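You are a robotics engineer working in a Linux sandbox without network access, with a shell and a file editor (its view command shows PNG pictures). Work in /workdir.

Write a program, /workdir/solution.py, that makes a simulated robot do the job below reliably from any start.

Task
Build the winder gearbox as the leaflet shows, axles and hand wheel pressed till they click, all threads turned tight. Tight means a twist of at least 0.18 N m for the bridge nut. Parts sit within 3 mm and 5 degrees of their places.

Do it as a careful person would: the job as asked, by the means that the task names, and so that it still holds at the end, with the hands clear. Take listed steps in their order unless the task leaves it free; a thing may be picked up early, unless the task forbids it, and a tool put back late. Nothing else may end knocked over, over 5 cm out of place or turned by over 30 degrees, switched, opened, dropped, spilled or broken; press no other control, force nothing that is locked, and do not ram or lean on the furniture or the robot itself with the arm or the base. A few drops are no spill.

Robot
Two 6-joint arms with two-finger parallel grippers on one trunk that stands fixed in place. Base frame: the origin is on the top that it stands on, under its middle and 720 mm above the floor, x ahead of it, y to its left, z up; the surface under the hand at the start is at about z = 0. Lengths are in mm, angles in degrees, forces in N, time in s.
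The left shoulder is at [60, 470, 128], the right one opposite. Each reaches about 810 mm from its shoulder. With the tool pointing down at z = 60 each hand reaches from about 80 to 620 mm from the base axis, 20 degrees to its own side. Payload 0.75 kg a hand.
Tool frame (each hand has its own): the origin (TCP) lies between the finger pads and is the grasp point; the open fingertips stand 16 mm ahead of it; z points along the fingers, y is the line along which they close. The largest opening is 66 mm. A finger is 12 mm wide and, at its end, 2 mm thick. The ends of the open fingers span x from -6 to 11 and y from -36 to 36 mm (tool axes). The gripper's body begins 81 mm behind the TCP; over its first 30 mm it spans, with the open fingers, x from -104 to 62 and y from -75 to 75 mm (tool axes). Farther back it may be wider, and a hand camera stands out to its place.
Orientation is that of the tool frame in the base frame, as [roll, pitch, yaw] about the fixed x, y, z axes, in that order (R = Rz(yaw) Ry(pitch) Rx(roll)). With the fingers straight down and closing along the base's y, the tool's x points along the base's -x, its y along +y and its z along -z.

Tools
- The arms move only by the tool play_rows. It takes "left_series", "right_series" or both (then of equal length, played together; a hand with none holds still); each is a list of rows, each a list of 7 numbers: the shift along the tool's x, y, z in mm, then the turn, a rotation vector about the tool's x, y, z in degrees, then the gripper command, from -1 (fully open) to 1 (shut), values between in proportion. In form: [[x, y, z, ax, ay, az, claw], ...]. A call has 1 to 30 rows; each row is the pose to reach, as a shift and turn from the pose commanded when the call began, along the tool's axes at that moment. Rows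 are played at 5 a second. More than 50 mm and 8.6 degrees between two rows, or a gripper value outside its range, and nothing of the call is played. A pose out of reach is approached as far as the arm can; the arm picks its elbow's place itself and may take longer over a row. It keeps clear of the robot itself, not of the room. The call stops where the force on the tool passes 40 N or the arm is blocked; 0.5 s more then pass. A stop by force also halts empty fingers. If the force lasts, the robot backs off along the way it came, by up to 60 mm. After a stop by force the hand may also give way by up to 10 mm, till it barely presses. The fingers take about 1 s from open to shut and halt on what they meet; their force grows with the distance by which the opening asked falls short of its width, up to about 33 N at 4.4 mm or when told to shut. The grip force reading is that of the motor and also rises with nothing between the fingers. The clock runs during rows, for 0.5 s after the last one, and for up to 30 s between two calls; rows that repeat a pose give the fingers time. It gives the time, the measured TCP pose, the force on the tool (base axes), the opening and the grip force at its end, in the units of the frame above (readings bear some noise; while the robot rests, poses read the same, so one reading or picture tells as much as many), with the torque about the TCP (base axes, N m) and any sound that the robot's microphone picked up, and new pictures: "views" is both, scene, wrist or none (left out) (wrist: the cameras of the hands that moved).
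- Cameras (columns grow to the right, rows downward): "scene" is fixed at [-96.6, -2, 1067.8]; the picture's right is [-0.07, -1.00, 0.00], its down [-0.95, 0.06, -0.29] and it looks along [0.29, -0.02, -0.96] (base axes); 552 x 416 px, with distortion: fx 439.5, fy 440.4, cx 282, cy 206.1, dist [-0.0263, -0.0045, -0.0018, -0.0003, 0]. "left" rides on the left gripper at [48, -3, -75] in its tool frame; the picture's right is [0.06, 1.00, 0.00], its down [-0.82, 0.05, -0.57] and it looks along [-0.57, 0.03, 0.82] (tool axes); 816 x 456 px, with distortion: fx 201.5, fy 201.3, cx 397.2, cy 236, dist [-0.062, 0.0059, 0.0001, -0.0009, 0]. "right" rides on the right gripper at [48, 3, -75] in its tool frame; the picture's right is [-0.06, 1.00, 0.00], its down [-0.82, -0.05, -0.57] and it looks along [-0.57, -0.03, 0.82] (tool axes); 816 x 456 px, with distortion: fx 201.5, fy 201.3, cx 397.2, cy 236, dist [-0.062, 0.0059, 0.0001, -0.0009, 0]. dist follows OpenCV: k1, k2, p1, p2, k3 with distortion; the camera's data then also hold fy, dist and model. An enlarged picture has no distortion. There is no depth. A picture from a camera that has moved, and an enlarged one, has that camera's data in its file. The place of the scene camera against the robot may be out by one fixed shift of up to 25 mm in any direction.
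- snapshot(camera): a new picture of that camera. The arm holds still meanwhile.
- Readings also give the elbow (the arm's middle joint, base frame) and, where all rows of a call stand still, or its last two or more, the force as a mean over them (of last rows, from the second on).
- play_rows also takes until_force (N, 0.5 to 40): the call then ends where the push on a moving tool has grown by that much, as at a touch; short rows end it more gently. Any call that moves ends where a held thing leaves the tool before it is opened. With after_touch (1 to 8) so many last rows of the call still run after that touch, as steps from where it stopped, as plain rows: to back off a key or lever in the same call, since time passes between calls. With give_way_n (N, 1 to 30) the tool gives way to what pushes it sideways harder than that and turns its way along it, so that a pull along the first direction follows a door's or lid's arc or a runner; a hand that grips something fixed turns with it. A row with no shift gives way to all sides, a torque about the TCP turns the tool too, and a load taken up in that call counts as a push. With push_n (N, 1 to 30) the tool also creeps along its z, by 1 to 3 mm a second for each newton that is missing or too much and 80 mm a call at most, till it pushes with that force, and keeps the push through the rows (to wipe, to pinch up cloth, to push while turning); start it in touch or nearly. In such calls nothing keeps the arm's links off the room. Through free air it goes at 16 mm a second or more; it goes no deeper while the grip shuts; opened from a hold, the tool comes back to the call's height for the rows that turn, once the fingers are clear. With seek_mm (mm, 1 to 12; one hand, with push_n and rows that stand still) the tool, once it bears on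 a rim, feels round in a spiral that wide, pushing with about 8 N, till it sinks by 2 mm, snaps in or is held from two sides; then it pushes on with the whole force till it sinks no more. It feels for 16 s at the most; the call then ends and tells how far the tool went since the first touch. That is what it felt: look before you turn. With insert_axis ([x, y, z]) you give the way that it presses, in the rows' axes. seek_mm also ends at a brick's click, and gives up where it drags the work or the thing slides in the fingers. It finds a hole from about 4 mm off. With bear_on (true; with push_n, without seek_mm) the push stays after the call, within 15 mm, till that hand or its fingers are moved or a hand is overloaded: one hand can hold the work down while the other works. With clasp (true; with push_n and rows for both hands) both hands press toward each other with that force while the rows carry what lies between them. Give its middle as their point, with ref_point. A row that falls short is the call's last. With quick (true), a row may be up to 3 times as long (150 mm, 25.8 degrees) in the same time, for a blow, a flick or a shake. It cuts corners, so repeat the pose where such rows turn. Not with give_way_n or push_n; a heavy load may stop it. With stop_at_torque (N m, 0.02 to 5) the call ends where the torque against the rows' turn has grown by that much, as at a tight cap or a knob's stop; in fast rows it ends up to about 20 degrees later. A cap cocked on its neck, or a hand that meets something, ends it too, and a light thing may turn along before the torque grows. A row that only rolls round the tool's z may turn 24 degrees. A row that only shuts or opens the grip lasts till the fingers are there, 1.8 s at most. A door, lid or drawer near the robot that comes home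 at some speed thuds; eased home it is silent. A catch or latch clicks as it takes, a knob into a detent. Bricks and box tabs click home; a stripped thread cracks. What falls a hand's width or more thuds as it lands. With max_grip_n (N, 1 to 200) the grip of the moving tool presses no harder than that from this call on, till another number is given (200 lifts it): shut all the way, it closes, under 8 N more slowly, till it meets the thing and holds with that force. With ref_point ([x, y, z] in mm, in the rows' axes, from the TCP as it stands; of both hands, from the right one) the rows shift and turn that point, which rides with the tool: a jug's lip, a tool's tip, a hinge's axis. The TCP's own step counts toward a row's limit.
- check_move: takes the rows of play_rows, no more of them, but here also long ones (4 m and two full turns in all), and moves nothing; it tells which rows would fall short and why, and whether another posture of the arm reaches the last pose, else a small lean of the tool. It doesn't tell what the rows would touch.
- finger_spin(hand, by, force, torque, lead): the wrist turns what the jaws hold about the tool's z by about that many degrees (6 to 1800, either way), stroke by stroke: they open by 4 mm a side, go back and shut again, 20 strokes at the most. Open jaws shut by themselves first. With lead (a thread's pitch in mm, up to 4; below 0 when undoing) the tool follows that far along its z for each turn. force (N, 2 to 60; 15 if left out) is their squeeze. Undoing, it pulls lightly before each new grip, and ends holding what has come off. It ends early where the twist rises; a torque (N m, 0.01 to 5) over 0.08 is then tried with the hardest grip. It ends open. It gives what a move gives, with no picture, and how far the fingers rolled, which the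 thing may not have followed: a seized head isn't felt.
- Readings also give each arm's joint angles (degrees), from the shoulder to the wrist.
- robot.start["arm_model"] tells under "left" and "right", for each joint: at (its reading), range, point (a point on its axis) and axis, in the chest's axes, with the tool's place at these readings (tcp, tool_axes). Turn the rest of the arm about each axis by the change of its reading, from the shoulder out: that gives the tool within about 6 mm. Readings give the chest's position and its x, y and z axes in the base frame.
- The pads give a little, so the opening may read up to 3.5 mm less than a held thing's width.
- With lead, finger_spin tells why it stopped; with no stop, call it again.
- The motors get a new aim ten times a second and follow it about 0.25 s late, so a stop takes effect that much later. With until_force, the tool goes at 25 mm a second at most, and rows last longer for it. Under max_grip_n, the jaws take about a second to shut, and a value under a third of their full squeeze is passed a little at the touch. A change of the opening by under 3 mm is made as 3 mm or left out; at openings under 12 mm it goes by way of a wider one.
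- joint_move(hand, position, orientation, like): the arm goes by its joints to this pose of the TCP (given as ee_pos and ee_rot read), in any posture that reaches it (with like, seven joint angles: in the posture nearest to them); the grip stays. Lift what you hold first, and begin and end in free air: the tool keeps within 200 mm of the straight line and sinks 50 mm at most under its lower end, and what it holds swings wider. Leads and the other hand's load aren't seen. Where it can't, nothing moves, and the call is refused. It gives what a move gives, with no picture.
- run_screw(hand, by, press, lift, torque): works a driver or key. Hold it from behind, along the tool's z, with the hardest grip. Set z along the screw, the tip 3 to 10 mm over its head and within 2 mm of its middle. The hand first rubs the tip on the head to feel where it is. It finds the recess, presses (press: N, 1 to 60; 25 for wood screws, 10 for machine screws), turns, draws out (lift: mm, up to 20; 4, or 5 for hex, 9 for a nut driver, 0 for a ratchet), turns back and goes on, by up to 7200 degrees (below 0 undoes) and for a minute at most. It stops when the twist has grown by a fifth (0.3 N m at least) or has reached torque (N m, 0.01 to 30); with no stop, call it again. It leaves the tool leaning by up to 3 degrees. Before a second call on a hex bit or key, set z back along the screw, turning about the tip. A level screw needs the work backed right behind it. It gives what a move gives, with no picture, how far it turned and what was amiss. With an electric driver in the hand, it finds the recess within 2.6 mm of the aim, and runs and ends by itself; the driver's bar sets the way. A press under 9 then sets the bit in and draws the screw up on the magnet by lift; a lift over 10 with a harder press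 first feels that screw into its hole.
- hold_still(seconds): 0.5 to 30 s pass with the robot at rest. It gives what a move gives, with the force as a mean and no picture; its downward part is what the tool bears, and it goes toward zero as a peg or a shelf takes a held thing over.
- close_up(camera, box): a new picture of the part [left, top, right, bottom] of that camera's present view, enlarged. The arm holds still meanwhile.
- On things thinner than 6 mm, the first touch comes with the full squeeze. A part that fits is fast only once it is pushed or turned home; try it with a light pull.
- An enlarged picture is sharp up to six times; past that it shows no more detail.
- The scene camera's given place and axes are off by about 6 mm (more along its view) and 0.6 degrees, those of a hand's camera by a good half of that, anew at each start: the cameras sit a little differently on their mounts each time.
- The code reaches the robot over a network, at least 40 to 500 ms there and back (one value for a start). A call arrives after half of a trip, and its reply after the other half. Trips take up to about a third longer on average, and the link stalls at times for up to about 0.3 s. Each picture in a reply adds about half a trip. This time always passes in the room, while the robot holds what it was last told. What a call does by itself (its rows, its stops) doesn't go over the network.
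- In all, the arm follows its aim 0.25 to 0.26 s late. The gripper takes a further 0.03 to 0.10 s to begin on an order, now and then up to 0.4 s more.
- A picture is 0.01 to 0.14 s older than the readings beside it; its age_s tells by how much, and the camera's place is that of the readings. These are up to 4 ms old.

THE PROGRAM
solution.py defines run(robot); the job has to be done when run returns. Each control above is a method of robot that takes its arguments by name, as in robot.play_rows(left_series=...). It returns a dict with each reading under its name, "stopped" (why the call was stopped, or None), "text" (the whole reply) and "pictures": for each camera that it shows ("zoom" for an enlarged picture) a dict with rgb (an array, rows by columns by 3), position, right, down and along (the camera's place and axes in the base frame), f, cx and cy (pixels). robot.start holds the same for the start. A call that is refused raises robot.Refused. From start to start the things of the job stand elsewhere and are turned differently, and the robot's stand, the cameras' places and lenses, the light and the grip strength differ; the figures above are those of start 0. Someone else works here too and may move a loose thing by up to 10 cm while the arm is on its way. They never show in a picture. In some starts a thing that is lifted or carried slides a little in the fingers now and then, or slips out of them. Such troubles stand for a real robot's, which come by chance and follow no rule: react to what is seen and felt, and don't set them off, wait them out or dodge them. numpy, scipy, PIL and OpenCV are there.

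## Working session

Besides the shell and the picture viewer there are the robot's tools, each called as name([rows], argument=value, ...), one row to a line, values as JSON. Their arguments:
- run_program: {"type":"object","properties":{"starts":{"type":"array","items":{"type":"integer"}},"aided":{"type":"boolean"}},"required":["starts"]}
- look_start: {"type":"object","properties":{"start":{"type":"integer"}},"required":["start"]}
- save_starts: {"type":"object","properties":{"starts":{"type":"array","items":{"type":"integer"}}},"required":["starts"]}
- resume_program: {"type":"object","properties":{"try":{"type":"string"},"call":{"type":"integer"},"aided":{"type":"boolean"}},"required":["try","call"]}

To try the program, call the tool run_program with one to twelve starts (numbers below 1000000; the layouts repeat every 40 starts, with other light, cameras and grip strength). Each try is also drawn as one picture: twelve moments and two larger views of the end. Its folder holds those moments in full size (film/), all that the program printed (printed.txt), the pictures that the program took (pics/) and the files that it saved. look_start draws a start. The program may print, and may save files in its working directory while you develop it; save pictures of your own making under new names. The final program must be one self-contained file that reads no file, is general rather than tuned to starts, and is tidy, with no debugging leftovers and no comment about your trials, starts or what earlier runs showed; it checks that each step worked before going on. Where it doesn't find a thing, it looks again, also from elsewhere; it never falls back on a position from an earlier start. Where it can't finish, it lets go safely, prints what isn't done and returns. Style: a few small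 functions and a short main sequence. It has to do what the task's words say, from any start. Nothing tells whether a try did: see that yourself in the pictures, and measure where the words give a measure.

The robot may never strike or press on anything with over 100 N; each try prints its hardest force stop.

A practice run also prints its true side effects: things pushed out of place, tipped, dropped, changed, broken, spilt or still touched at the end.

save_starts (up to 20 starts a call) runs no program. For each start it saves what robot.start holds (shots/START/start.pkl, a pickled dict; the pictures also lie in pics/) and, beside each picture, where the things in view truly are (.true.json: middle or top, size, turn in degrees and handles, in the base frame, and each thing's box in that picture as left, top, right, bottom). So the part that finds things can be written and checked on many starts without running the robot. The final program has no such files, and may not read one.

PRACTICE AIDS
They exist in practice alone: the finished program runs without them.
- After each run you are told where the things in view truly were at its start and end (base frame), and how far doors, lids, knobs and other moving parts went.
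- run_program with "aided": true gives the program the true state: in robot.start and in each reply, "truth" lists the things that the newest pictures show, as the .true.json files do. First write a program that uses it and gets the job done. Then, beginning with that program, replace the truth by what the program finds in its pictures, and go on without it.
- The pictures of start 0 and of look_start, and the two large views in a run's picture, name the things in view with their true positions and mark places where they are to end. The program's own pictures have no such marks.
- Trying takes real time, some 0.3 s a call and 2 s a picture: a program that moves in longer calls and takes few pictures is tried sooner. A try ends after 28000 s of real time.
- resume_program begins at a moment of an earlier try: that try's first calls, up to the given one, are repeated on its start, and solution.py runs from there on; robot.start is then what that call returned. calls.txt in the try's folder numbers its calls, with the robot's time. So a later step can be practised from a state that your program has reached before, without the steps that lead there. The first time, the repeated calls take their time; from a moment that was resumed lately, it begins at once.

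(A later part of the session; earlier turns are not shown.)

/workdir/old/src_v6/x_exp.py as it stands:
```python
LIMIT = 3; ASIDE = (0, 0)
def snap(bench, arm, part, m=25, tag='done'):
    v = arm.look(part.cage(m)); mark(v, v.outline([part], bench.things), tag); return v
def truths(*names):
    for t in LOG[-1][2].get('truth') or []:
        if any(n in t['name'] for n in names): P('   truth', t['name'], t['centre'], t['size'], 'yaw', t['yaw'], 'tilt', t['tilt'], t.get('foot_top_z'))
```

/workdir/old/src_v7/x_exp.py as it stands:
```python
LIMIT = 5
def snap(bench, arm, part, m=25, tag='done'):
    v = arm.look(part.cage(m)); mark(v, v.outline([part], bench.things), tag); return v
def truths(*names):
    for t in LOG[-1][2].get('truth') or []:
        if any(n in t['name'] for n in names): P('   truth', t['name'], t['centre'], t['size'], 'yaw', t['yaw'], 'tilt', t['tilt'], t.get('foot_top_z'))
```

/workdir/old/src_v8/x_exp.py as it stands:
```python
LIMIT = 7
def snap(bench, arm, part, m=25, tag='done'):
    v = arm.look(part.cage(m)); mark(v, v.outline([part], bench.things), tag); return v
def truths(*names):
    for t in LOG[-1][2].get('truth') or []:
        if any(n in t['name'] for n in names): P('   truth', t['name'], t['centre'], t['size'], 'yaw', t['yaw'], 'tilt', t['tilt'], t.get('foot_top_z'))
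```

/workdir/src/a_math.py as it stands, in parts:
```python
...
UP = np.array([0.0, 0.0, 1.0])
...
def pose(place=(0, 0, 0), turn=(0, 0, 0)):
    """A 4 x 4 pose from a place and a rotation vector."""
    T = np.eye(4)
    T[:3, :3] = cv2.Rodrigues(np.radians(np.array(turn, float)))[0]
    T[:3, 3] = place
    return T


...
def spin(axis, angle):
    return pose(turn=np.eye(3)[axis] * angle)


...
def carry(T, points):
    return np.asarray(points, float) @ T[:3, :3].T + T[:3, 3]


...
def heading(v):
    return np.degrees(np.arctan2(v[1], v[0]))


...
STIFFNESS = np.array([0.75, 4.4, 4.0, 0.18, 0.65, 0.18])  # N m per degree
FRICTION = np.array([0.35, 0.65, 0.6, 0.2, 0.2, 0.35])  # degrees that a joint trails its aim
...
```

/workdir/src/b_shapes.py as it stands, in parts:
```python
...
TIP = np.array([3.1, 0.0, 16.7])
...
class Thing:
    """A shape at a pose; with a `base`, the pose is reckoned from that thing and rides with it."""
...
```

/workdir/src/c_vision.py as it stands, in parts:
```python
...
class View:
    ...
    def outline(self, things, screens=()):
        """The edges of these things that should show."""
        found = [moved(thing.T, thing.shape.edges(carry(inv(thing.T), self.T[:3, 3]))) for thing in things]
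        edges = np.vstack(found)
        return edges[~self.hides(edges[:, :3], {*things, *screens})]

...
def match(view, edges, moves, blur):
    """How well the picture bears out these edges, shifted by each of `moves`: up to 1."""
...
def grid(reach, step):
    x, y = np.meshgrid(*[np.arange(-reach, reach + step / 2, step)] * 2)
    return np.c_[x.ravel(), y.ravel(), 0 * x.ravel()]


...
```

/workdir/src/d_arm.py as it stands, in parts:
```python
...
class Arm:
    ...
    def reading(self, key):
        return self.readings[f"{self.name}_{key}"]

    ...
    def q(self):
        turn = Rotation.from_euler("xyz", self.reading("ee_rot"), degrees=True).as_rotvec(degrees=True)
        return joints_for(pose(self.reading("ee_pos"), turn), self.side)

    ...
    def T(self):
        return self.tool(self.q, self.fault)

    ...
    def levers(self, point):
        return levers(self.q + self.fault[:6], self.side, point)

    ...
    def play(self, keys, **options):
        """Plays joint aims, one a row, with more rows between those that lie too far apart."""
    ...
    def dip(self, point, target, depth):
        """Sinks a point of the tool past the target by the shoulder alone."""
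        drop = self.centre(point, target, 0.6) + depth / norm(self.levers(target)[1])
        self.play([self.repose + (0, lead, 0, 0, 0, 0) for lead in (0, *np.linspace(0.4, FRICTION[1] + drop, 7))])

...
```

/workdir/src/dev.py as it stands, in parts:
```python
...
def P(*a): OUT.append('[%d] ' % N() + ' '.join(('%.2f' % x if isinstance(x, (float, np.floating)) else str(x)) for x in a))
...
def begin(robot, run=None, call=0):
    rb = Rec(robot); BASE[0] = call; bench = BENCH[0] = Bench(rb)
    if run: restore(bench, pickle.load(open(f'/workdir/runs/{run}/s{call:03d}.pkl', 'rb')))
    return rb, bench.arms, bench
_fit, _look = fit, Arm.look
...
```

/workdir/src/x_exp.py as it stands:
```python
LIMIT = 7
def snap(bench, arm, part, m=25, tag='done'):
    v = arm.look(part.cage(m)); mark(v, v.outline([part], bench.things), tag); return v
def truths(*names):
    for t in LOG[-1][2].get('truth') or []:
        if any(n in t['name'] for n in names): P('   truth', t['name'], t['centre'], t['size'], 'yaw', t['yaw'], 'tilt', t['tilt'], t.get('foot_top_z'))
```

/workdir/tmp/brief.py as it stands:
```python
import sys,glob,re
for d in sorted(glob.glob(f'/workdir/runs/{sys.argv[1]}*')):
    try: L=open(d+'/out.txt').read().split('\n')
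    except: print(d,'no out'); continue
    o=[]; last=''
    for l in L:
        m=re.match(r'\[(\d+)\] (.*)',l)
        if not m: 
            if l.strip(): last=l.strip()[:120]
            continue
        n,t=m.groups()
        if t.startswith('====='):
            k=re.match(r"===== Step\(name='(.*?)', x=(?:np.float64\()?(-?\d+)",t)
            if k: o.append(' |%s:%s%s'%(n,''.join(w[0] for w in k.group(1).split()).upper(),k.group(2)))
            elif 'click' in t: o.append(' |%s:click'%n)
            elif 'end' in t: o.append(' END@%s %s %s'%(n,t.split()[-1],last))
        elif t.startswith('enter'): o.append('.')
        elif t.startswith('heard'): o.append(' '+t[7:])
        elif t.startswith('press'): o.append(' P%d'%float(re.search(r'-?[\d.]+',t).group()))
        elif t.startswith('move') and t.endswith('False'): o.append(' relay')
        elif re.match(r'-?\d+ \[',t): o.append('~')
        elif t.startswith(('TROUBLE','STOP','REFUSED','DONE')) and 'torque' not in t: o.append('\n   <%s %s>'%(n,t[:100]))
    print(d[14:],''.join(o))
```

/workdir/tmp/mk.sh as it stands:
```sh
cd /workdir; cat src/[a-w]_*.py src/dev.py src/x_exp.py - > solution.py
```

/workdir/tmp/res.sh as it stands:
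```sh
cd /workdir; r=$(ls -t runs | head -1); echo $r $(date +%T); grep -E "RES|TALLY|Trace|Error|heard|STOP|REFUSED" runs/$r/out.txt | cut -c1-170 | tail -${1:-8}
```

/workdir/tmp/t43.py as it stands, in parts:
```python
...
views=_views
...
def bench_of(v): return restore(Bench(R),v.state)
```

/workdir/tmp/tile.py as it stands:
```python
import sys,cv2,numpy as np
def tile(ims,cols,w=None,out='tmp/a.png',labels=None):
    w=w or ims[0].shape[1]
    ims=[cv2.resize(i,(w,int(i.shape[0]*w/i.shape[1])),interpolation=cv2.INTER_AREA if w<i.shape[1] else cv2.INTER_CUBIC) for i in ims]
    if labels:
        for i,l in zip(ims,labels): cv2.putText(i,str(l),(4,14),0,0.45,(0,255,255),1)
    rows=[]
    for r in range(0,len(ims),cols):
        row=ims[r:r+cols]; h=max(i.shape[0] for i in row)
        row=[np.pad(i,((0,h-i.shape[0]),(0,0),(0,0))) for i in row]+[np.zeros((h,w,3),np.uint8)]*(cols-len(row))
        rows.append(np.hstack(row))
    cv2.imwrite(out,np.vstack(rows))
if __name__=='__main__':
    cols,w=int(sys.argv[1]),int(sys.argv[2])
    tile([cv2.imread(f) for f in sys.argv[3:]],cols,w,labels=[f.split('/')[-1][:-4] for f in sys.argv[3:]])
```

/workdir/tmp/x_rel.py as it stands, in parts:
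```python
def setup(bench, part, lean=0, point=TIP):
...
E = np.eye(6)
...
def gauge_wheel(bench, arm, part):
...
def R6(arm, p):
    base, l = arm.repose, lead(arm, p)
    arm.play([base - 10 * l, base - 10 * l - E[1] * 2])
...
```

```bash
cd /workdir; sh tmp/res.sh 20; REL='R6(arm, top())' sh tmp/w1.sh 056_start11 781 0 -2.5 3
```

```text
071_start11 00:30:02
[789] RES 4 4 2 [-0.03  0.12 -0.01  0.1  -0.02 -0.07] [-0.26  2.47  0.8 ] [-1.8, 5.0, 2.7] [-0.02, 0.12, -0.04]
[790] RES 8 4 2 [-0.04  0.16 -0.07  0.1   0.11 -0.06] [-0.43  2.43  0.79] [-0.6, 2.0, 6.9] [-0.07, -0.07, -0.02]
[791] heard: pop
[791] RES 12 3 3 [-0.01  0.18 -0.07 -0.    0.1  -0.11] [-0.38  2.26  0.7 ] [-2.5, 4.1, 11.4] [-0.05, -0.1, 0.08]
[792] RES 16 3 3 [-0.01  0.27 -0.21 -0.    0.25 -0.09] [-0.27  2.3   0.7 ] [0.2, 1.2, 18.1] [0.07, 0.18, -0.04]
[793] RES 19 3 3 [-0.02  0.24 -0.15 -0.    0.11 -0.11] [-0.07  2.21  0.6 ] [-2.2, 3.7, 18.8] [0.01, 0.02, 0.03]
[794] RES 22 3 3 [ 0.04  0.26 -0.14 -0.11  0.09 -0.13] [-0.01  2.27  0.42] [1.1, -0.5, 22.1] [0.03, 0.01, 0.03]
[795] heard: snap
[795] RES 25 4 3 [ 0.07  0.3  -0.09 -0.11  0.09 -0.09] [-0.34  2.56 -0.19] [-0.8, 2.6, 24.5] [-0.02, 0.01, 0.02]
[796] RES end 4 1
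```

resume_program(try="056_start11", call=781)

```text
start 11: the program ran to its end; ended at 1929 s after 22 calls; force stops 0; side effects: none; picture: runs/072_start11/film.png
truly, at the start (base frame, mm): gearbox bed middle [259.0, 16.0, 39.0], turned -95.0 degrees; short spacer middle [131.0, 115.0, 4.0], turned 46.0 degrees; medium spacer middle [124.0, 254.0, 9.0], turned -97.0 degrees; long spacer middle [166.0, 318.0, 13.0], turned -7.0 degrees; input gear middle [272.0, -182.0, 34.0], turned 105.0 degrees; double gear middle [193.0, -171.0, 9.0], turned -115.0 degrees; double gear middle [292.0, -497.0, 9.0], turned 39.0 degrees; double gear middle [98.0, -216.0, 9.0], turned -129.0 degrees; output gear middle [368.0, -351.0, 10.0], turned -104.0 degrees; pillar middle [224.0, 257.0, 24.0], turned -29.0 degrees; pillar middle [176.0, 257.0, 24.0], turned 68.0 degrees; gearbox bridge middle [355.0, -43.0, 15.0], turned -97.0 degrees; gear axle middle [348.0, 328.0, 38.0], turned -71.0 degrees; gear axle middle [360.0, 292.0, 38.0], turned -71.0 degrees; gear axle middle [373.0, 256.0, 38.0], turned -71.0 degrees; gear axle middle [385.0, 220.0, 38.0], turned -71.0 degrees
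truly, at the end (base frame, mm): gearbox bed middle [259.0, 14.0, 39.0], turned -95.0 degrees; input gear middle [265.0, 87.0, 50.0], turned 116.0 degrees; double gear middle [262.0, 51.0, 25.0], turned -95.0 degrees; double gear middle [256.0, -22.0, 42.0], turned 101.0 degrees; double gear middle [259.0, 14.0, 33.0], turned -126.0 degrees; output gear middle [253.0, -58.0, 53.0], turned -132.0 degrees; pillar middle [249.0, -100.0, 40.0], turned -44.0 degrees; gearbox bridge middle [259.0, 15.0, 67.0], turned -95.0 degrees; gear axle middle [259.0, 14.0, 38.0], turned 26.0 degrees; gear axle middle [262.0, 50.0, 38.0], turned 18.0 degrees; bridge nut middle [249.0, -100.0, 77.0], turned -28.0 degrees; bridge nut middle [269.0, 129.0, 77.0], turned -171.0 degrees; hand wheel middle [265.0, 87.0, 83.0], turned -134.0 degrees; bridge rest middle [355.0, -43.0, 6.0], turned -97.0 degrees; axle holder middle [376.0, 254.0, 12.0], turned -72.0 degrees; leaflet middle [539.0, 75.0, 133.0], turned -90.0 degrees
```

```bash
cd /workdir; sh tmp/res.sh 20
```

```text
072_start11 00:31:56
[793] RES 4 4 2 [ 0.    0.26  0.01  0.1   0.04 -0.03] [ 1.15 -1.71  1.04] [-1.5, 2.4, 3.3] [0.03, 0.14, -0.05]
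[794] RES 8 4 2 [ 0.    0.26  0.02  0.1   0.02 -0.03] [ 1.15 -1.71  0.94] [-0.7, 1.1, 7.5] [0.04, 0.05, -0.02]
[795] RES 12 4 2 [-0.01  0.27  0.02  0.1   0.01 -0.04] [ 1.18 -1.85  0.84] [-0.3, -1.2, 13.3] [-0.08, 0.06, 0.01]
[796] RES 16 4 2 [-0.    0.3  -0.02  0.1  -0.08 -0.04] [ 1.71 -1.76  0.85] [2.0, -3.5, 17.6] [0.1, 0.22, 0.03]
[797] RES 19 4 2 [ 0.01  0.29 -0.01  0.1   0.02 -0.02] [ 1.28 -1.67  0.84] [-2.3, 4.0, 17.6] [-0.16, 0.1, 0.01]
[798] RES 22 4 2 [-0.    0.32  0.01  0.1   0.07 -0.03] [ 0.98 -1.75  0.54] [-2.0, 2.7, 19.0] [-0.06, 0.0, 0.04]
[799] heard: snap
[799] RES 25 5 2 [ 0.01  0.44 -0.01  0.1  -0.13 -0.03] [ 1.73 -1.67 -0.26] [1.2, -1.8, 23.5] [0.02, 0.23, 0.0]
[800] RES hold 5 2 [ 0.01  0.44 -0.01  0.1  -0.13 -0.03] [ 1.73 -1.67 -0.26] [1.0, -1.4, 24.6] [0.02, 0.21, -0.03]
[801] RES hold 5 2 [ 0.01  0.44 -0.01  0.1  -0.13 -0.03] [ 1.73 -1.67 -0.26] [0.9, -0.4, 24.4] [0.09, 0.21, -0.01]
[802] RES hold 5 2 [-0.04  0.44 -0.01  0.21 -0.13 -0.1 ] [ 1.72 -1.66 -0.27] [-0.2, -0.5, 23.9] [0.03, 0.19, -0.01]
[803] RES end 5 0
```

```bash
cd /workdir; cat > tmp/w2.sh <<'EOF0'
# args: RUN CALL "angles in bed frame" load
cd /workdir; (cat tmp/x_rel.py; cat <<EOF
def leadv(arm, point, f): return np.degrees(arm.levers(point)) @ f / 1000 / STIFFNESS
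@guarded
def run(robot):
    rb, arms, bench = begin(robot, '$1', $2)
    part = next(t for t in bench.things if t.name == 'hand wheel'); point = TIP + (4, 0, 0)
    arm, top, hand = setup(bench, part, 3, point)
    M = spin(2, arm.q[0])[:3, :3]; d = M @ (2.5, 0, 0); B = bench.bed.T[:3, :3]
    P('RES', arm.name, 'radial in bed', heading(B.T @ M[:, 0]))
    arm.dip(point, top(1.5) + d, 0); q0 = arm.q
    base = arm.repose + E[1] * FRICTION[1]; p0 = arm.pops
    def go(f, tag):
        arm.play([base + leadv(arm, top() + d, f)] * 2)
        P('RES', tag, arm.clicks, arm.pops - p0, (arm.q - q0)[:5], (carry(arm.T, point) - top()) @ B, arm.reading('ft_force') @ B)
        return arm.pops > p0
    for F in (4, 8, $4): go(-UP * F, F)
    for a in $3:
        for s in (0.75, 1.5, 2.25, 3, 4, 5, 3, 1.5, 0):
            if arm.pops == p0: go(-UP * $4 + B @ spin(2, a)[:3, 0] * s, (a, s))
    R6(arm, top()); P('RES end', arm.clicks, arm.pops - p0)
EOF
) | sh tmp/mk.sh
EOF0
sh tmp/w2.sh 056_start11 781 "(90, 0)" 12
```

```text
(no output)
```

resume_program(try="056_start11", call=781)

```text
start 11: the program ran to its end; ended at 1923 s after 18 calls; force stops 0; side effects: none; picture: runs/073_start11/film.png
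truly, at the start (base frame, mm): gearbox bed middle [259.0, 16.0, 39.0], turned -95.0 degrees; short spacer middle [131.0, 115.0, 4.0], turned 46.0 degrees; medium spacer middle [124.0, 254.0, 9.0], turned -97.0 degrees; long spacer middle [166.0, 318.0, 13.0], turned -7.0 degrees; input gear middle [272.0, -182.0, 34.0], turned 105.0 degrees; double gear middle [193.0, -171.0, 9.0], turned -115.0 degrees; double gear middle [292.0, -497.0, 9.0], turned 39.0 degrees; double gear middle [98.0, -216.0, 9.0], turned -129.0 degrees; output gear middle [368.0, -351.0, 10.0], turned -104.0 degrees; pillar middle [224.0, 257.0, 24.0], turned -29.0 degrees; pillar middle [176.0, 257.0, 24.0], turned 68.0 degrees; gearbox bridge middle [355.0, -43.0, 15.0], turned -97.0 degrees; gear axle middle [348.0, 328.0, 38.0], turned -71.0 degrees; gear axle middle [360.0, 292.0, 38.0], turned -71.0 degrees; gear axle middle [373.0, 256.0, 38.0], turned -71.0 degrees; gear axle middle [385.0, 220.0, 38.0], turned -71.0 degrees
truly, at the end (base frame, mm): gearbox bed middle [259.0, 14.0, 39.0], turned -95.0 degrees; input gear middle [265.0, 87.0, 50.0], turned 116.0 degrees; double gear middle [262.0, 51.0, 25.0], turned -95.0 degrees; double gear middle [256.0, -22.0, 42.0], turned 101.0 degrees; double gear middle [259.0, 14.0, 33.0], turned -126.0 degrees; output gear middle [253.0, -58.0, 53.0], turned -132.0 degrees; pillar middle [249.0, -100.0, 40.0], turned -44.0 degrees; gearbox bridge middle [259.0, 15.0, 67.0], turned -95.0 degrees; gear axle middle [259.0, 14.0, 38.0], turned 26.0 degrees; gear axle middle [262.0, 50.0, 38.0], turned 18.0 degrees; bridge nut middle [249.0, -100.0, 77.0], turned -28.0 degrees; bridge nut middle [269.0, 129.0, 77.0], turned -171.0 degrees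; hand wheel middle [265.0, 87.0, 84.0], turned -134.0 degrees; bridge rest middle [355.0, -43.0, 6.0], turned -97.0 degrees; axle holder middle [376.0, 254.0, 12.0], turned -72.0 degrees; leaflet middle [539.0, 75.0, 133.0], turned -90.0 degrees
```

```bash
cd /workdir; sh tmp/res.sh 30; sh tmp/w2.sh 056_start11 781 "(270, 180)" 12
```

```text
073_start11 00:34:10
[786] RES left radial in bed 33.55
[794] RES 4 4 0 [-0.    0.23 -0.01  0.11 -0.02] [2.61 2.92 0.82] [-3.06 -0.69  2.99]
[795] RES 8 4 0 [-0.01  0.21  0.02  0.11 -0.13] [2.82 3.05 0.83] [-0.55  0.31  8.9 ]
[796] RES 12 4 0 [-0.    0.24 -0.    0.11 -0.03] [2.61 2.92 0.72] [-3.26 -3.05 10.68]
[797] RES (90, 0.75) 4 0 [ 0.02  0.25 -0.02  0.1  -0.14] [2.88 3.39 0.73] [-0.44 -1.   12.79]
[798] heard: pop
[798] RES (90, 1.5) 3 1 [-0.06  0.25 -0.08  0.94 -0.08] [1.67 5.31 1.04] [-3.74 -5.61 11.57]
[799] RES end 3 1
```

resume_program(try="056_start11", call=781)

```text
start 11: the program ran to its end; ended at 1925 s after 19 calls; force stops 0; side effects: none; picture: runs/074_start11/film.png
truly, at the start (base frame, mm): gearbox bed middle [259.0, 16.0, 39.0], turned -95.0 degrees; short spacer middle [131.0, 115.0, 4.0], turned 46.0 degrees; medium spacer middle [124.0, 254.0, 9.0], turned -97.0 degrees; long spacer middle [166.0, 318.0, 13.0], turned -7.0 degrees; input gear middle [272.0, -182.0, 34.0], turned 105.0 degrees; double gear middle [193.0, -171.0, 9.0], turned -115.0 degrees; double gear middle [292.0, -497.0, 9.0], turned 39.0 degrees; double gear middle [98.0, -216.0, 9.0], turned -129.0 degrees; output gear middle [368.0, -351.0, 10.0], turned -104.0 degrees; pillar middle [224.0, 257.0, 24.0], turned -29.0 degrees; pillar middle [176.0, 257.0, 24.0], turned 68.0 degrees;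 gearbox bridge middle [355.0, -43.0, 15.0], turned -97.0 degrees; gear axle middle [348.0, 328.0, 38.0], turned -71.0 degrees; gear axle middle [360.0, 292.0, 38.0], turned -71.0 degrees; gear axle middle [373.0, 256.0, 38.0], turned -71.0 degrees; gear axle middle [385.0, 220.0, 38.0], turned -71.0 degrees
truly, at the end (base frame, mm): gearbox bed middle [259.0, 14.0, 39.0], turned -95.0 degrees; input gear middle [265.0, 87.0, 50.0], turned 116.0 degrees; double gear middle [262.0, 51.0, 25.0], turned -95.0 degrees; double gear middle [256.0, -22.0, 42.0], turned 101.0 degrees; double gear middle [259.0, 14.0, 33.0], turned -126.0 degrees; output gear middle [253.0, -58.0, 53.0], turned -132.0 degrees; pillar middle [249.0, -100.0, 40.0], turned -44.0 degrees; gearbox bridge middle [259.0, 15.0, 67.0], turned -95.0 degrees; gear axle middle [259.0, 14.0, 38.0], turned 26.0 degrees; gear axle middle [262.0, 50.0, 38.0], turned 18.0 degrees; bridge nut middle [249.0, -100.0, 77.0], turned -28.0 degrees; bridge nut middle [269.0, 129.0, 77.0], turned -171.0 degrees; hand wheel middle [265.0, 87.0, 84.0], turned -134.0 degrees; bridge rest middle [355.0, -43.0, 6.0], turned -97.0 degrees; axle holder middle [376.0, 254.0, 12.0], turned -72.0 degrees; leaflet middle [539.0, 75.0, 133.0], turned -90.0 degrees
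```

```bash
cd /workdir; sh tmp/res.sh 30
```

```text
074_start11 00:35:34
[786] RES left radial in bed 33.50
[796] RES 4 4 0 [-0.01  0.25  0.1   0.11 -0.25] [4.44 3.28 0.8 ] [-0.1  -0.13  3.7 ]
[797] RES 8 4 0 [-0.01  0.28  0.08  0.11 -0.15] [4.23 3.15 0.69] [-3.96 -1.89  7.08]
[798] RES 12 4 0 [-0.01  0.36 -0.05  0.11 -0.01] [4.31 3.14 0.68] [-4.18 -0.72 10.69]
[799] heard: pop
[799] RES (270, 0.75) 3 1 [ 0.02  0.42 -0.16 -0.1   0.05] [4.87 2.94 0.81] [-0.33  2.33 11.11]
[800] RES end 3 1
```

```bash
cd /workdir; for r in runs/0[2-5]*; do if grep -q "press hand wheel" $r/out.txt 2>/dev/null; then n=$(grep -n "press hand wheel" $r/out.txt | head -1 | cut -d: -f1); echo "$r: $(tail -n +$n $r/out.txt | grep -E 'heard|press |ease|DONE|TROUBLE' | head -7 | cut -c1-40 | tr '\n' '|')"; fi; done; python3 tmp/brief.py 052 | tail -60 | cut -c1-220
```

```text
runs/040_start12: [803] press hand wheel -72.70 left 105|[812] heard: snap|[814] press hand wheel -72.70 left 105|[828] press axle -36.35 left 90|[843] press axle 0.00 left 105|[859] press axle 36.35 right 255|[882] press axle 72.70 left 105|
runs/041_start12: [783] press hand wheel -72.70 left 105|[793] heard: snap|[796] DONE|
runs/042_start12: [789] press hand wheel -72.70 left 105|[798] heard: snap|[801] DONE|
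runs/044_start12: [800] press hand wheel -72.70 left 105|[807] heard: pop|[808] heard: snap|[815] DONE|
runs/048_start2: [1031] press hand wheel -72.70 left 120|[1046] heard: snap|[1047]   ease [-0.06 -0.77 -0.12  0.17  |[1052] DONE|
runs/048_start5: [1062] press hand wheel -72.70 left 120|[1079] heard: snap, pop|[1080]   ease [-0.02 -0.94 -0.23  0.07  |[1081] TROUBLE loose|[1085] TROUBLE undone ['clicking every a|
runs/048_start6: [772] press hand wheel -72.70 left 105|[792] heard: snap|[793]   ease [-0.03 -0.76  0.06 -0.06  0|[798] DONE|
runs/048_start7: [1008] press hand wheel -72.70 right 240|[1019] heard: snap|[1020]   ease [-0.02 -1.05  0.34  0.03 -|[1025] TROUBLE undone ['clicking every a|
runs/048_start8: [1005] press hand wheel -72.70 left 120|[1018] heard: snap|[1019]   ease [-0.01 -0.96 -0.15  0.12  |[1024] DONE|
runs/051_start2: [866] press hand wheel -72.70 left 120|[882] heard: snap|[883]   ease [-0.06 -1.18  0.35 -0.13  0|
runs/052_start1: [811] press hand wheel -72.70 left 120|[819] heard: pop|[822] heard: snap|[823]   ease [-0.   -1.06  0.54 -0.12 -0|[824] press hand wheel -72.70 left 120|[839]   ease [-0.01 -1.08  0.75 -0.01 -0|[840] press axle -36.35 left 90|
runs/052_start10: [1082] press hand wheel -72.70 right 255|[1092] heard: snap|[1093]   ease [ 0.02 -1.17  0.16 -0.15 -|[1098] TROUBLE undone ['clicking every a|
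runs/052_start11: [779] press hand wheel -72.70 left 120|[792] heard: snap|[793] heard: pop|[793]   ease [-0.25 -0.95  0.09  0.1  -0|[794] press hand wheel -72.70 left 120|[811]   ease [ 0.01 -1.13  0.55 -0.12 -0|[812] press axle -36.35 left 90|
runs/052_start3: [798] press hand wheel -72.70 right 240|[808] heard: pop|[811] heard: snap|[812]   ease [ 0.02 -1.24  0.01  0.35 -0|[813] press hand wheel -72.70 right 240|[829]   ease [-0.   -1.18  0.12  0.02 -0|[830] press axle -36.35 right 330|
runs/056_start11: [781] press hand wheel -72.70 left 120|[794] heard: snap|[795] heard: pop|[795]   ease [-0.01 -0.69 -0.18  0.1   0|
052_start1  |79:A72 relay.. snap |122:A36. snap |148:A0.. snap |188:A-36.. snap |225:A-72.. snap |270:SS0..~~~~ |307:MS36 relay pop. |344:click P36 snap |357:LS72. pop. |389:click P72 snap |399:IG-72. |418:DG-36 pop. |44
   <971 TROUBLE loose>
   <975 TROUBLE undone ['clicking every axle and the hand wheel home']> END@975 2078.10 
052_start10  |70:A-72. snap |95:A-36. |124:click P-36 snap |137:A0. snap |163:A36. snap |187:A72. snap |215:SS0 pop. |237:click P0 snap |256:MS36 pop. |280:click P36 snap |295:LS72. |314:IG-72.. |346:DG-36. pop |376:clic
   <572 TROUBLE the bridge does not go down> |585:click..~~~~
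   <605 TROUBLE the bridge does not go down> |618:click. |636:click P0
   <652 STOP stopped in row 2 (right hand): the force on the tool passed its limit at 40 N (the readings are>
   <652 TROUBLE stopped in row 2 (right hand): the force on the tool passed its limit at 40 N (the readings > |678:click P0 P-36 pop P-36 P36 pop P36 snap P72
   <790 TROUBLE loose> |790:click P0 P-36 P36 P72
   <862 TROUBLE loose> |862:N-115 relay. |975:N115.
   <1044 STOP stopped in row 20 (left hand): the held thing left the tool; the commanded pose is now the meas> |1060:HW-72 |1082:click P-72 snap
   <1098 TROUBLE undone ['clicking every axle and the hand wheel home']> END@1098 1959.50 
052_start11  |67:A72.. snap |106:A36. snap |138:A0. snap |171:A-36. snap |194:A-72. snap |217:SS0. |237:MS36 pop. |255:click P36 snap |267:LS72 pop. |294:click P72 snap |305:IG-72 relay. |341:DG-36 pop. |364:click P-36 s
   <381 TROUBLE the double gear is not where it was> |406:DG0. |431:DG36. pop |454:click P36 snap |469:OG72 pop. |495:click P72 snap |507:P-115. |526:P115 relay. |568:B0. |586:N-115. |657:N115 relay. |738:HW-72 relay |77
   <897 TROUBLE loose>
   <901 TROUBLE undone ['clicking every axle and the hand wheel home']> END@901 2117.10 
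052_start3  |81:A-72. snap |111:A-36 relay.. snap |153:A0. snap |181:A36. snap |209:A72. snap |240:SS0 relay pop. |275:click P0 snap |291:MS36 relay. |327:LS72 pop. |345:click P72 snap |366:IG-72. |386:DG-36 pop. snap |4
   <740 STOP stopped in row 28 (left hand): the held thing left the tool; the commanded pose is now the meas>
   <753 TROUBLE the bed is not where it was> |777:HW-72 |798:click P-72 pop snap P-72 P-36 P0 pop P0 snap P36 P72 pop P72 snap
   <929 TROUBLE loose>
   <933 TROUBLE undone ['clicking every axle and the hand wheel home', 'turning both nuts tight']> END@933 1792.50 
052_start4  |67:A-72. snap |93:A-36. snap |127:A0. snap |156:A36. snap |176:A72. snap |199:SS0 pop. |221:click P0 P0 snap |252:MS36
   <257 TROUBLE the medium spacer is not where it was> |294:MS36. |314:LS72 pop. |340:click P72 snap |358:IG-72. |386:DG-36 pop. |407:click P-36 snap |417:DG0 pop. |435:click P0 snap |446:DG36. |464:OG72 relay pop. |499:
   <615 TROUBLE the pillar is not on its seat> |639:P115
   <639 TROUBLE the pillar is not to be seen> |663:P115
   <663 TROUBLE the pillar is not to be seen> |687:P115
   <687 TROUBLE the pillar is not to be seen> |711:P115
   <711 TROUBLE the pillar is not to be seen> |735:P115
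   <735 TROUBLE the pillar is not to be seen>
   <740 TROUBLE undone ['fitting the pillar', 'fitting the bridge']> END@740 1373.60 
052_start5  |67:A72. snap |94:A36. snap |117:A0. snap |143:A-36. snap |165:A-72.. snap |207:SS0 pop. |231:click P0 snap |246:MS36 pop. |272:click P36 snap |292:LS72 pop. |315:click P72 snap |330:IG-72 relay. |366:DG-36. 
   <520 TROUBLE loose> |520:DG0 pop. |540:click P0 snap |552:DG36 pop. pop~~ |576:click P36 snap P72 P0 snap pop P0 snap |636:OG72 pop. |656:click P72 snap |668:P-115. |690:P115 relay..
   <741 TROUBLE the pillar is not on its seat> |766:P115
   <766 TROUBLE the pillar is not to be seen> |790:P115 relay
   <793 TROUBLE the pillar is not where it was> |817:P115 relay
   <820 TROUBLE the pillar is not where it was> |844:P115 relay
   <847 TROUBLE the pillar is not where it was> |871:P115
   <871 TROUBLE the pillar is not to be seen> |895:P115 relay
   <898 TROUBLE the pillar is not where it was>
   <904 TROUBLE undone ['fitting the pillar', 'fitting the bridge']> END@904 1692.40 
052_start7  |78:A72 relay.. snap |120:A36 relay.. snap |168:A0. snap |195:A-36.. snap |227:A-72. snap |253:SS0 pop. |274:click P0 snap |287:MS36. pop |306:click P36 snap |315:LS72 pop. |334:click P72 snap |344:IG-72. |36
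   <590 TROUBLE the pillar is not on its seat> |615:P115 relay
   <622 TROUBLE the fingers missed the pillar> |646:P115 relay
   <649 TROUBLE the pillar is not where it was> |673:P115 relay
   <676 TROUBLE the pillar is not where it was> |700:P115 relay
   <703 TROUBLE the pillar is not where it was> |727:P115 relay
   <730 TROUBLE the pillar is not where it was> |754:P115 relay
   <757 TROUBLE the pillar is not where it was>
   <763 TROUBLE undone ['fitting the pillar', 'fitting the bridge']> END@763 1426.80 
052_start9  |68:A72... snap |116:A36. snap |140:A0. snap |166:A-36.. snap |205:A-72. snap |229:SS0. pop. |264:click P0 snap |278:MS36. pop snap pop. |306:click P36 snap |319:LS72 pop. |339:click P72 snap |351:IG-72 relay
   <428 STOP stopped in row 10 (right hand): the held thing left the tool; the commanded pose is now the mea>
   <428 TROUBLE stopped in row 10 (right hand): the held thing left the tool; the commanded pose is now the > |458:DG0 pop. |481:click P0 snap |500:DG36
   <500 TROUBLE the double gear is not to be seen> |528:DG36
   <528 TROUBLE the double gear is not to be seen> |557:DG36
   <557 TROUBLE the double gear is not to be seen> |588:DG36
   <588 TROUBLE the double gear is not to be seen> |617:DG36
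   <617 TROUBLE the double gear is not to be seen> |646:DG36
   <646 TROUBLE the double gear is not to be seen>
   <652 TROUBLE undone ['fitting the double gear', 'fitting the output gear']> END@652 1349.30 
```

```bash
cd /workdir; cat > tmp/w3.sh <<'EOF0'
# args: RUN CALL first_angle
cd /workdir; (cat tmp/x_rel.py; cat <<EOF
def leadv(arm, point, f): return np.degrees(arm.levers(point)) @ f / 1000 / STIFFNESS
@guarded
def run(robot):
    rb, arms, bench = begin(robot, '$1', $2)
    part = next(t for t in bench.things if t.name == 'hand wheel'); point = TIP + (4, 0, 0)
    arm, top, hand = setup(bench, part, 3, point)
    M = spin(2, arm.q[0])[:3, :3]; d = M @ (2.5, 0, 0); B = bench.bed.T[:3, :3]
    P('RES free', gauge_wheel(bench, arm, part))
    arm.dip(point, top(1.5) + d, 0); q0 = arm.q
    base = arm.repose + E[1] * FRICTION[1]; p0 = arm.pops
    def go(f, tag, pic=True):
        arm.play([base + leadv(arm, top() + d, f)] * 2)
        P('RES', tag, arm.clicks, arm.pops - p0, (arm.q - q0)[:5], (carry(arm.T, point) - top()) @ B, gauge_wheel(bench, arm, part)[0] if pic else '')
        return arm.pops > p0
    u = lambda a: B @ spin(2, a)[:3, 0]
    for F, s in ((4, 0), (5, 0.7), (7, 1.5), (10, 2.5), (14, 4), (20, 4), (26, 4), (30, 4), (14, 4)): go(-UP * F + u($3) * s, (F, s))
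    for a in range($3 + 45, $3 + 361, 45): go(-UP * 14 + u(a) * 4, a % 360)
    R6(arm, top()); P('RES end', arm.clicks, arm.pops - p0, gauge_wheel(bench, arm, part))
EOF
) | sh tmp/mk.sh
EOF0
sh tmp/w3.sh 056_start11 781 0
```

```text
(no output)
```

resume_program(try="056_start11", call=781)

```text
start 11: the program ran to its end; ended at 1950 s after 45 calls; force stops 0; side effects: none; picture: runs/075_start11/film.png
truly, at the start (base frame, mm): gearbox bed middle [259.0, 16.0, 39.0], turned -95.0 degrees; short spacer middle [131.0, 115.0, 4.0], turned 46.0 degrees; medium spacer middle [124.0, 254.0, 9.0], turned -97.0 degrees; long spacer middle [166.0, 318.0, 13.0], turned -7.0 degrees; input gear middle [272.0, -182.0, 34.0], turned 105.0 degrees; double gear middle [193.0, -171.0, 9.0], turned -115.0 degrees; double gear middle [292.0, -497.0, 9.0], turned 39.0 degrees; double gear middle [98.0, -216.0, 9.0], turned -129.0 degrees; output gear middle [368.0, -351.0, 10.0], turned -104.0 degrees; pillar middle [224.0, 257.0, 24.0], turned -29.0 degrees; pillar middle [176.0, 257.0, 24.0], turned 68.0 degrees; gearbox bridge middle [355.0, -43.0, 15.0], turned -97.0 degrees; gear axle middle [348.0, 328.0, 38.0], turned -71.0 degrees; gear axle middle [360.0, 292.0, 38.0], turned -71.0 degrees; gear axle middle [373.0, 256.0, 38.0], turned -71.0 degrees; gear axle middle [385.0, 220.0, 38.0], turned -71.0 degrees
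truly, at the end (base frame, mm): gearbox bed middle [259.0, 14.0, 39.0], turned -95.0 degrees; input gear middle [265.0, 87.0, 50.0], turned 120.0 degrees; double gear middle [262.0, 50.0, 25.0], turned -96.0 degrees; double gear middle [256.0, -22.0, 42.0], turned 101.0 degrees; double gear middle [259.0, 14.0, 33.0], turned -125.0 degrees; output gear middle [253.0, -59.0, 53.0], turned -132.0 degrees; pillar middle [249.0, -100.0, 40.0], turned -44.0 degrees; gearbox bridge middle [259.0, 15.0, 67.0], turned -95.0 degrees; gear axle middle [259.0, 14.0, 38.0], turned 26.0 degrees; gear axle middle [262.0, 50.0, 38.0], turned 18.0 degrees; bridge nut middle [249.0, -101.0, 77.0], turned -28.0 degrees; bridge nut middle [268.0, 129.0, 77.0], turned -171.0 degrees; hand wheel middle [265.0, 87.0, 83.0], turned -130.0 degrees; bridge rest middle [355.0, -43.0, 6.0], turned -97.0 degrees; axle holder middle [376.0, 254.0, 12.0], turned -72.0 degrees; leaflet middle [539.0, 75.0, 133.0], turned -90.0 degrees
```

```bash
cd /workdir; sh tmp/res.sh 30; ls runs/075_start11/*.jpg | head -40 | tr '\n' ' '
```

```text
075_start11 00:42:17
[787] RES free (array([ 0.73, -0.43]), array([0.36, 0.09]), np.float64(0.81), np.float64(0.82))
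[792] RES (4, 0) 4 0 [ 0.    0.18  0.01  0.11 -0.09] [2.04 2.08 0.71] [ 0.78 -0.69]
[794] RES (5, 0.7) 4 0 [ 0.02  0.14  0.08  0.   -0.23] [2.29 2.01 0.63] [ 0.23 -1.39]
[795] heard: pop
[796] RES (7, 1.5) 3 1 [ 0.01  0.18 -0.   -0.21 -0.18] [2.98 1.43 0.75] [-0.88 -1.45]
[798] RES (10, 2.5) 3 1 [ 0.04  0.2  -0.02 -0.31 -0.18] [3.1  1.42 0.67] [-0.69 -1.24]
[800] RES (14, 4) 3 1 [ 0.41  0.21 -0.03 -1.15 -0.19] [3.26 1.33 0.67] [ 0.06 -1.48]
[801] heard: snap
[802] RES (20, 4) 4 1 [ 0.47  0.37 -0.05 -1.25 -0.23] [ 3.34  1.52 -0.42] [-0.66 -1.53]
[804] RES (26, 4) 4 1 [ 0.45  0.35 -0.02 -1.15 -0.24] [ 3.11  1.62 -0.43] [-0.19 -1.55]
[806] RES (30, 4) 4 1 [ 0.46  0.36 -0.03 -1.15 -0.23] [ 3.1   1.72 -0.43] [-0.26 -1.54]
[808] RES (14, 4) 4 1 [ 0.47  0.36 -0.02 -1.25 -0.25] [ 3.24  1.52 -0.52] [-0.19 -1.22]
[810] RES 45 4 1 [-0.11  0.52 -0.34  0.64 -0.27] [ 3.41  4.22 -0.13] [0.26 1.27]
[812] RES 90 4 1 [-0.39  0.61 -0.59  1.99  0.08] [1.93 6.39 0.51] [-1.33  0.15]
[814] RES 135 4 1 [-0.28  0.72 -0.64  2.61  0.52] [-0.96  8.2   0.01] [-2.    0.35]
[816] RES 180 4 1 [-0.06  0.64 -0.49  2.08  0.55] [-1.63  7.53 -0.24] [-0.95  0.9 ]
[818] RES 225 4 1 [ 0.47  0.35 -0.11  0.31  0.46] [-1.67  4.84 -0.04] [-0.36 -0.73]
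[820] RES 270 4 1 [ 0.77  0.1   0.06 -1.47  0.23] [0.71 1.6  1.09] [ 0.42 -0.41]
[822] RES 315 4 1 [ 0.84  0.09  0.09 -1.68  0.11] [1.07 1.62 1.02] [ 0.86 -0.61]
[824] RES 0 4 1 [ 0.91  0.24  0.07 -1.25 -0.42] [1.53 4.44 0.  ] [ 1.88 -1.01]
[826] RES end 4 1 (array([ 0.49, -0.23]), array([5.22, 5.4 ]), np.float64(0.67), np.float64(0.86))
runs/075_start11/m784_see_bed.jpg runs/075_start11/m787_g.jpg runs/075_start11/m792_g.jpg runs/075_start11/m794_g.jpg runs/075_start11/m796_g.jpg runs/075_start11/m798_g.jpg runs/075_start11/m800_g.jpg runs/075_start11/m802_g.jpg runs/075_start11/m804_g.jpg runs/075_start11/m806_g.jpg runs/075_start11/m808_g.jpg runs/075_start11/m810_g.jpg runs/075_start11/m812_g.jpg runs/075_start11/m814_g.jpg runs/075_start11/m816_g.jpg runs/075_start11/m818_g.jpg runs/075_start11/m820_g.jpg runs/075_start11/m822_g.jpg runs/075_start11/m824_g.jpg runs/075_start11/m826_g.jpg 
```

```bash
cd /workdir; python3 tmp/tile.py 2 800 runs/075_start11/m787_g.jpg runs/075_start11/m802_g.jpg runs/075_start11/m814_g.jpg runs/075_start11/m824_g.jpg
```

```text
(no output)
```

View /workdir/tmp/a.png

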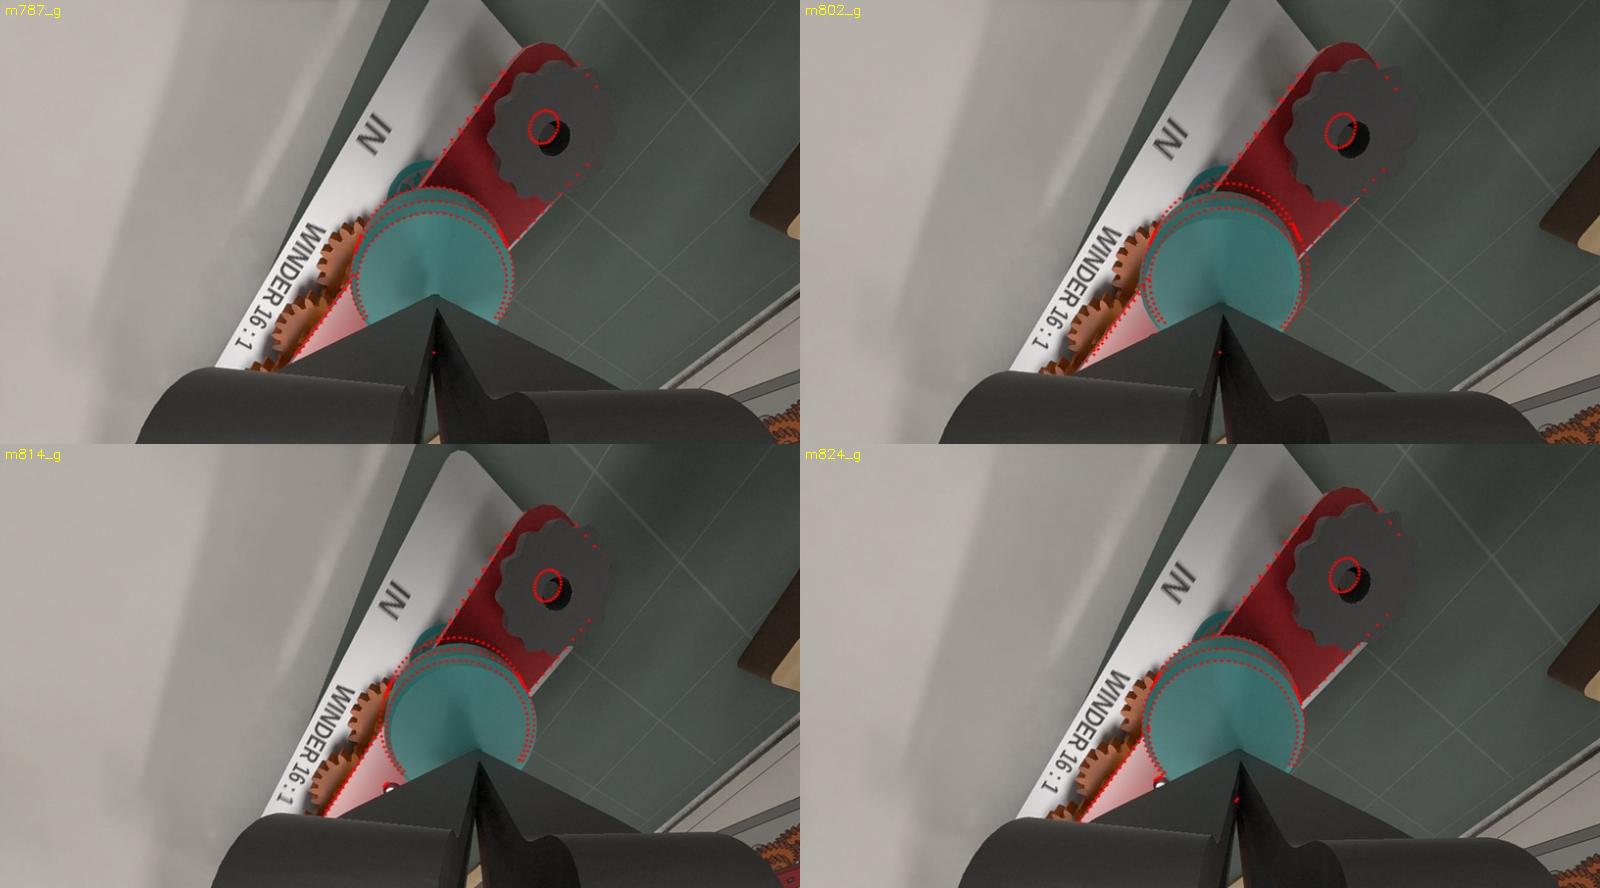

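```bash
cd /workdir; cat tmp/t43.py; cat > tmp/t95.py <<'EOF'
import sys
exec(open('/workdir/tmp/t43.py').read())
vs = [v for v in views(sys.argv[1]) if v['who'] == 'gauge_wheel']
ims = []
for v in vs:
    b = bench_of(v); view = v['view']
    nut = min((t for t in b.things if t.name == 'nut'), key=lambda t: t.at[0, 3]); wheel = next(t for t in b.things if t.name == 'hand wheel')
    N_ = Thing('nut', nut.T); sc, T = max(((lambda s: (s.max(), pose(grid(6, .4)[s.argmax()]) @ nut.T @ spin(2, a)))(match(view, view.outline([Thing('nut', nut.T @ spin(2, a))]), grid(6, .4), .4)) for a in range(0, 30, 3)), key=first)
    e = view.outline([Thing('nut', T)]); e = e[e[:, 2] > 83]
    Tn, s1 = _fit(view, T, e, np.array([2, 2, .01, .01, .01, 5]), (1, .6, .4))
    W = pose(Tn[:3, 3] - nut.place) @ wheel.T
    e = view.outline([Thing('hand wheel', W)]); s = match(view, e, grid(4, .3), .4); W = pose(grid(4, .3)[s.argmax()]) @ W
    e = view.outline([Thing('hand wheel', W)])
    Tw, s2 = _fit(view, W, e, np.array([2, 2, 2, .01, .01, .01]), (1, .6, .4, .3))
    Tv, s3 = _fit(view, W, e, np.array([2, 2, .01, .01, .01, .01]), (1, .6, .4, .3))
    B = b.bed.T[:3, :3]
    print(v['n'], (Tw[:3, 3] - Tn[:3, 3]) @ B - (42.3, 0, 5), (Tv[:3, 3] - Tn[:3, 3]) @ B - (42.3, 0, 5), round(s1, 2), round(s2, 2), round(s3, 2))
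EOF
python3 tmp/t95.py 075_start11
```

```text
exec(open('/workdir/tmp/off.py').read())
_views=views
for f in ('d_arm','e_cal','f_plan','g_find','h_job'): exec(open(f'/workdir/src/{f}.py').read())
exec(open('/workdir/src/dev.py').read().split('_fit, _look')[0])
views=_views
class R: start={}
def bench_of(v): return restore(Bench(R),v.state)Traceback (most recent call last):
  File "/workdir/tmp/t95.py", line 3, in <module>
    vs = [v for v in views(sys.argv[1]) if v['who'] == 'gauge_wheel']
                                           ~^^^^^^^
TypeError: 'View' object is not subscriptable
```

```bash
cd /workdir; cat tmp/off.py; sed -i "s/v\['who'\]/v.who/; s/view = v\['view'\]/view = v/; s/v\['n'\]/v.n/; s/_fit/fit/g" tmp/t95.py; python3 tmp/t95.py 075_start11
```

```text
import sys,pickle,glob,time
for f in ('a_math','b_shapes','c_vision'): exec(open(f'/workdir/src/{f}.py').read())
sys.path.insert(0,'/workdir/tmp'); from tile import tile
np.set_printoptions(suppress=True, linewidth=200, precision=2)
def ee(r,n): return pose(r[n+'_ee_pos'],Rotation.from_euler('xyz',r[n+'_ee_rot'],degrees=True).as_rotvec(degrees=True))
def setfault(v,fault):
    v.tool=tool_at(v.q+fault[:6],v.side); v.T=v.tool@twist(fault[6:])@MOUNT[v.side]; v.fingers=Thing('fingers',v.tool,shape=Fingers(v.width))
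def zooms(run,faults=None):
    L=pickle.load(open(f'/workdir/runs/{run}/log.pkl','rb')); out=[]
    for i,(n,k,r) in enumerate(L):
        if n=='close_up' and k['camera']!='scene':
            nm=k['camera']; side=1 if nm=='left' else -1
            v=View(r['pictures']['zoom'],None,None); v.side=side; v.i=i; v.q=joints_for(ee(last,nm),side); v.width=last[nm+'_gripper_width']; v.truth=r.get('truth')
            setfault(v,faults[side] if faults else np.zeros(12)); out.append(v)
        elif 'left_ee_pos' in r: last=r
    return out
def draw(v,pts,col=(0,0,255),im=None,gamma=.7):
    if im is None: im=(255*((v.rgb[...,::-1]-8)/255)**gamma).astype(np.uint8).copy()
    for u in v.pixels(pts[:,:3]): cv2.circle(im,(int(u[0]*8),int(u[1]*8)),7,col,-1,cv2.LINE_AA,3)
    return im
TRUTH=pickle.load(open('/workdir/tmp/allt.pkl','rb'))
def views(run):
    V=pickle.load(open(f'/workdir/runs/{run}/views.pkl','rb')); F=sorted(glob.glob(f'/workdir/runs/{run}/pics/*zoom*.png'),key=lambda f:int(f.split('/')[-1].split('_')[0]))[-len(V):]; out=[]
    for d,f in zip(V,F):
        v=View(dict(rgb=cv2.imread(f)[...,::-1],f=d['f'][0],fy=d['f'][1],cx=d['centre'][0],cy=d['centre'][1]),d['T'],Thing('fingers',d['tool'],shape=Fingers(d['width'])))
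        v.__dict__.update({k:d[k] for k in ('n','who','side','q','state','truth','tool')}); v.file=f; yield v
787 [-0.6  -0.21  0.97] [-0.43 -0.09  0.  ] 0.48 0.89 0.81
792 [-0.5  -0.22  0.79] [-0.39 -0.1   0.  ] 0.5 0.9 0.85
794 [-0.14 -0.24  0.74] [-0.03 -0.13 -0.  ] 0.55 0.9 0.86
796 [ 0.55 -0.86  0.84] [ 0.66 -0.72 -0.  ] 0.56 0.89 0.75
798 [ 0.6  -0.71  0.77] [ 0.73 -0.6  -0.  ] 0.51 0.89 0.79
800 [ 0.86 -0.88  0.73] [ 1.1  -0.82 -0.  ] 0.53 0.83 0.7
802 [ 0.69 -0.46 -0.2 ] [ 0.67 -0.48  0.  ] 0.43 0.76 0.76
804 [ 0.66 -0.53 -0.19] [ 0.66 -0.55 -0.  ] 0.5 0.81 0.8
806 [ 0.72 -0.63 -0.17] [ 0.71 -0.65 -0.  ] 0.44 0.84 0.81
808 [ 0.64 -0.41 -0.31] [ 0.62 -0.46 -0.  ] 0.51 0.84 0.81
810 [ 0.4   1.94 -0.01] [0.4  1.93 0.01] 0.46 0.65 0.66
812 [-1.48  2.43  0.81] [-1.4   2.5   0.01] 0.58 0.64 0.58
814 [-2.49  2.05  0.14] [-2.46  2.09  0.01] 0.58 0.75 0.75
816 [-2.73  1.46 -0.12] [-2.73  1.45  0.  ] 0.54 0.81 0.81
818 [-2.27 -1.2   0.09] [-2.25 -1.19 -0.01] 0.52 0.68 0.68
820 [ 0.49 -1.67  0.51] [ 0.67 -1.73 -0.01] 0.41 0.68 0.61
822 [ 0.92 -1.34  0.36] [ 1.05 -1.36 -0.  ] 0.33 0.66 0.64
824 [ 0.71 -0.65  0.04] [ 0.72 -0.65 -0.  ] 0.48 0.85 0.85
826 [-0.54  0.11 -0.26] [-0.59  0.08 -0.  ] 0.66 0.86 0.86
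```

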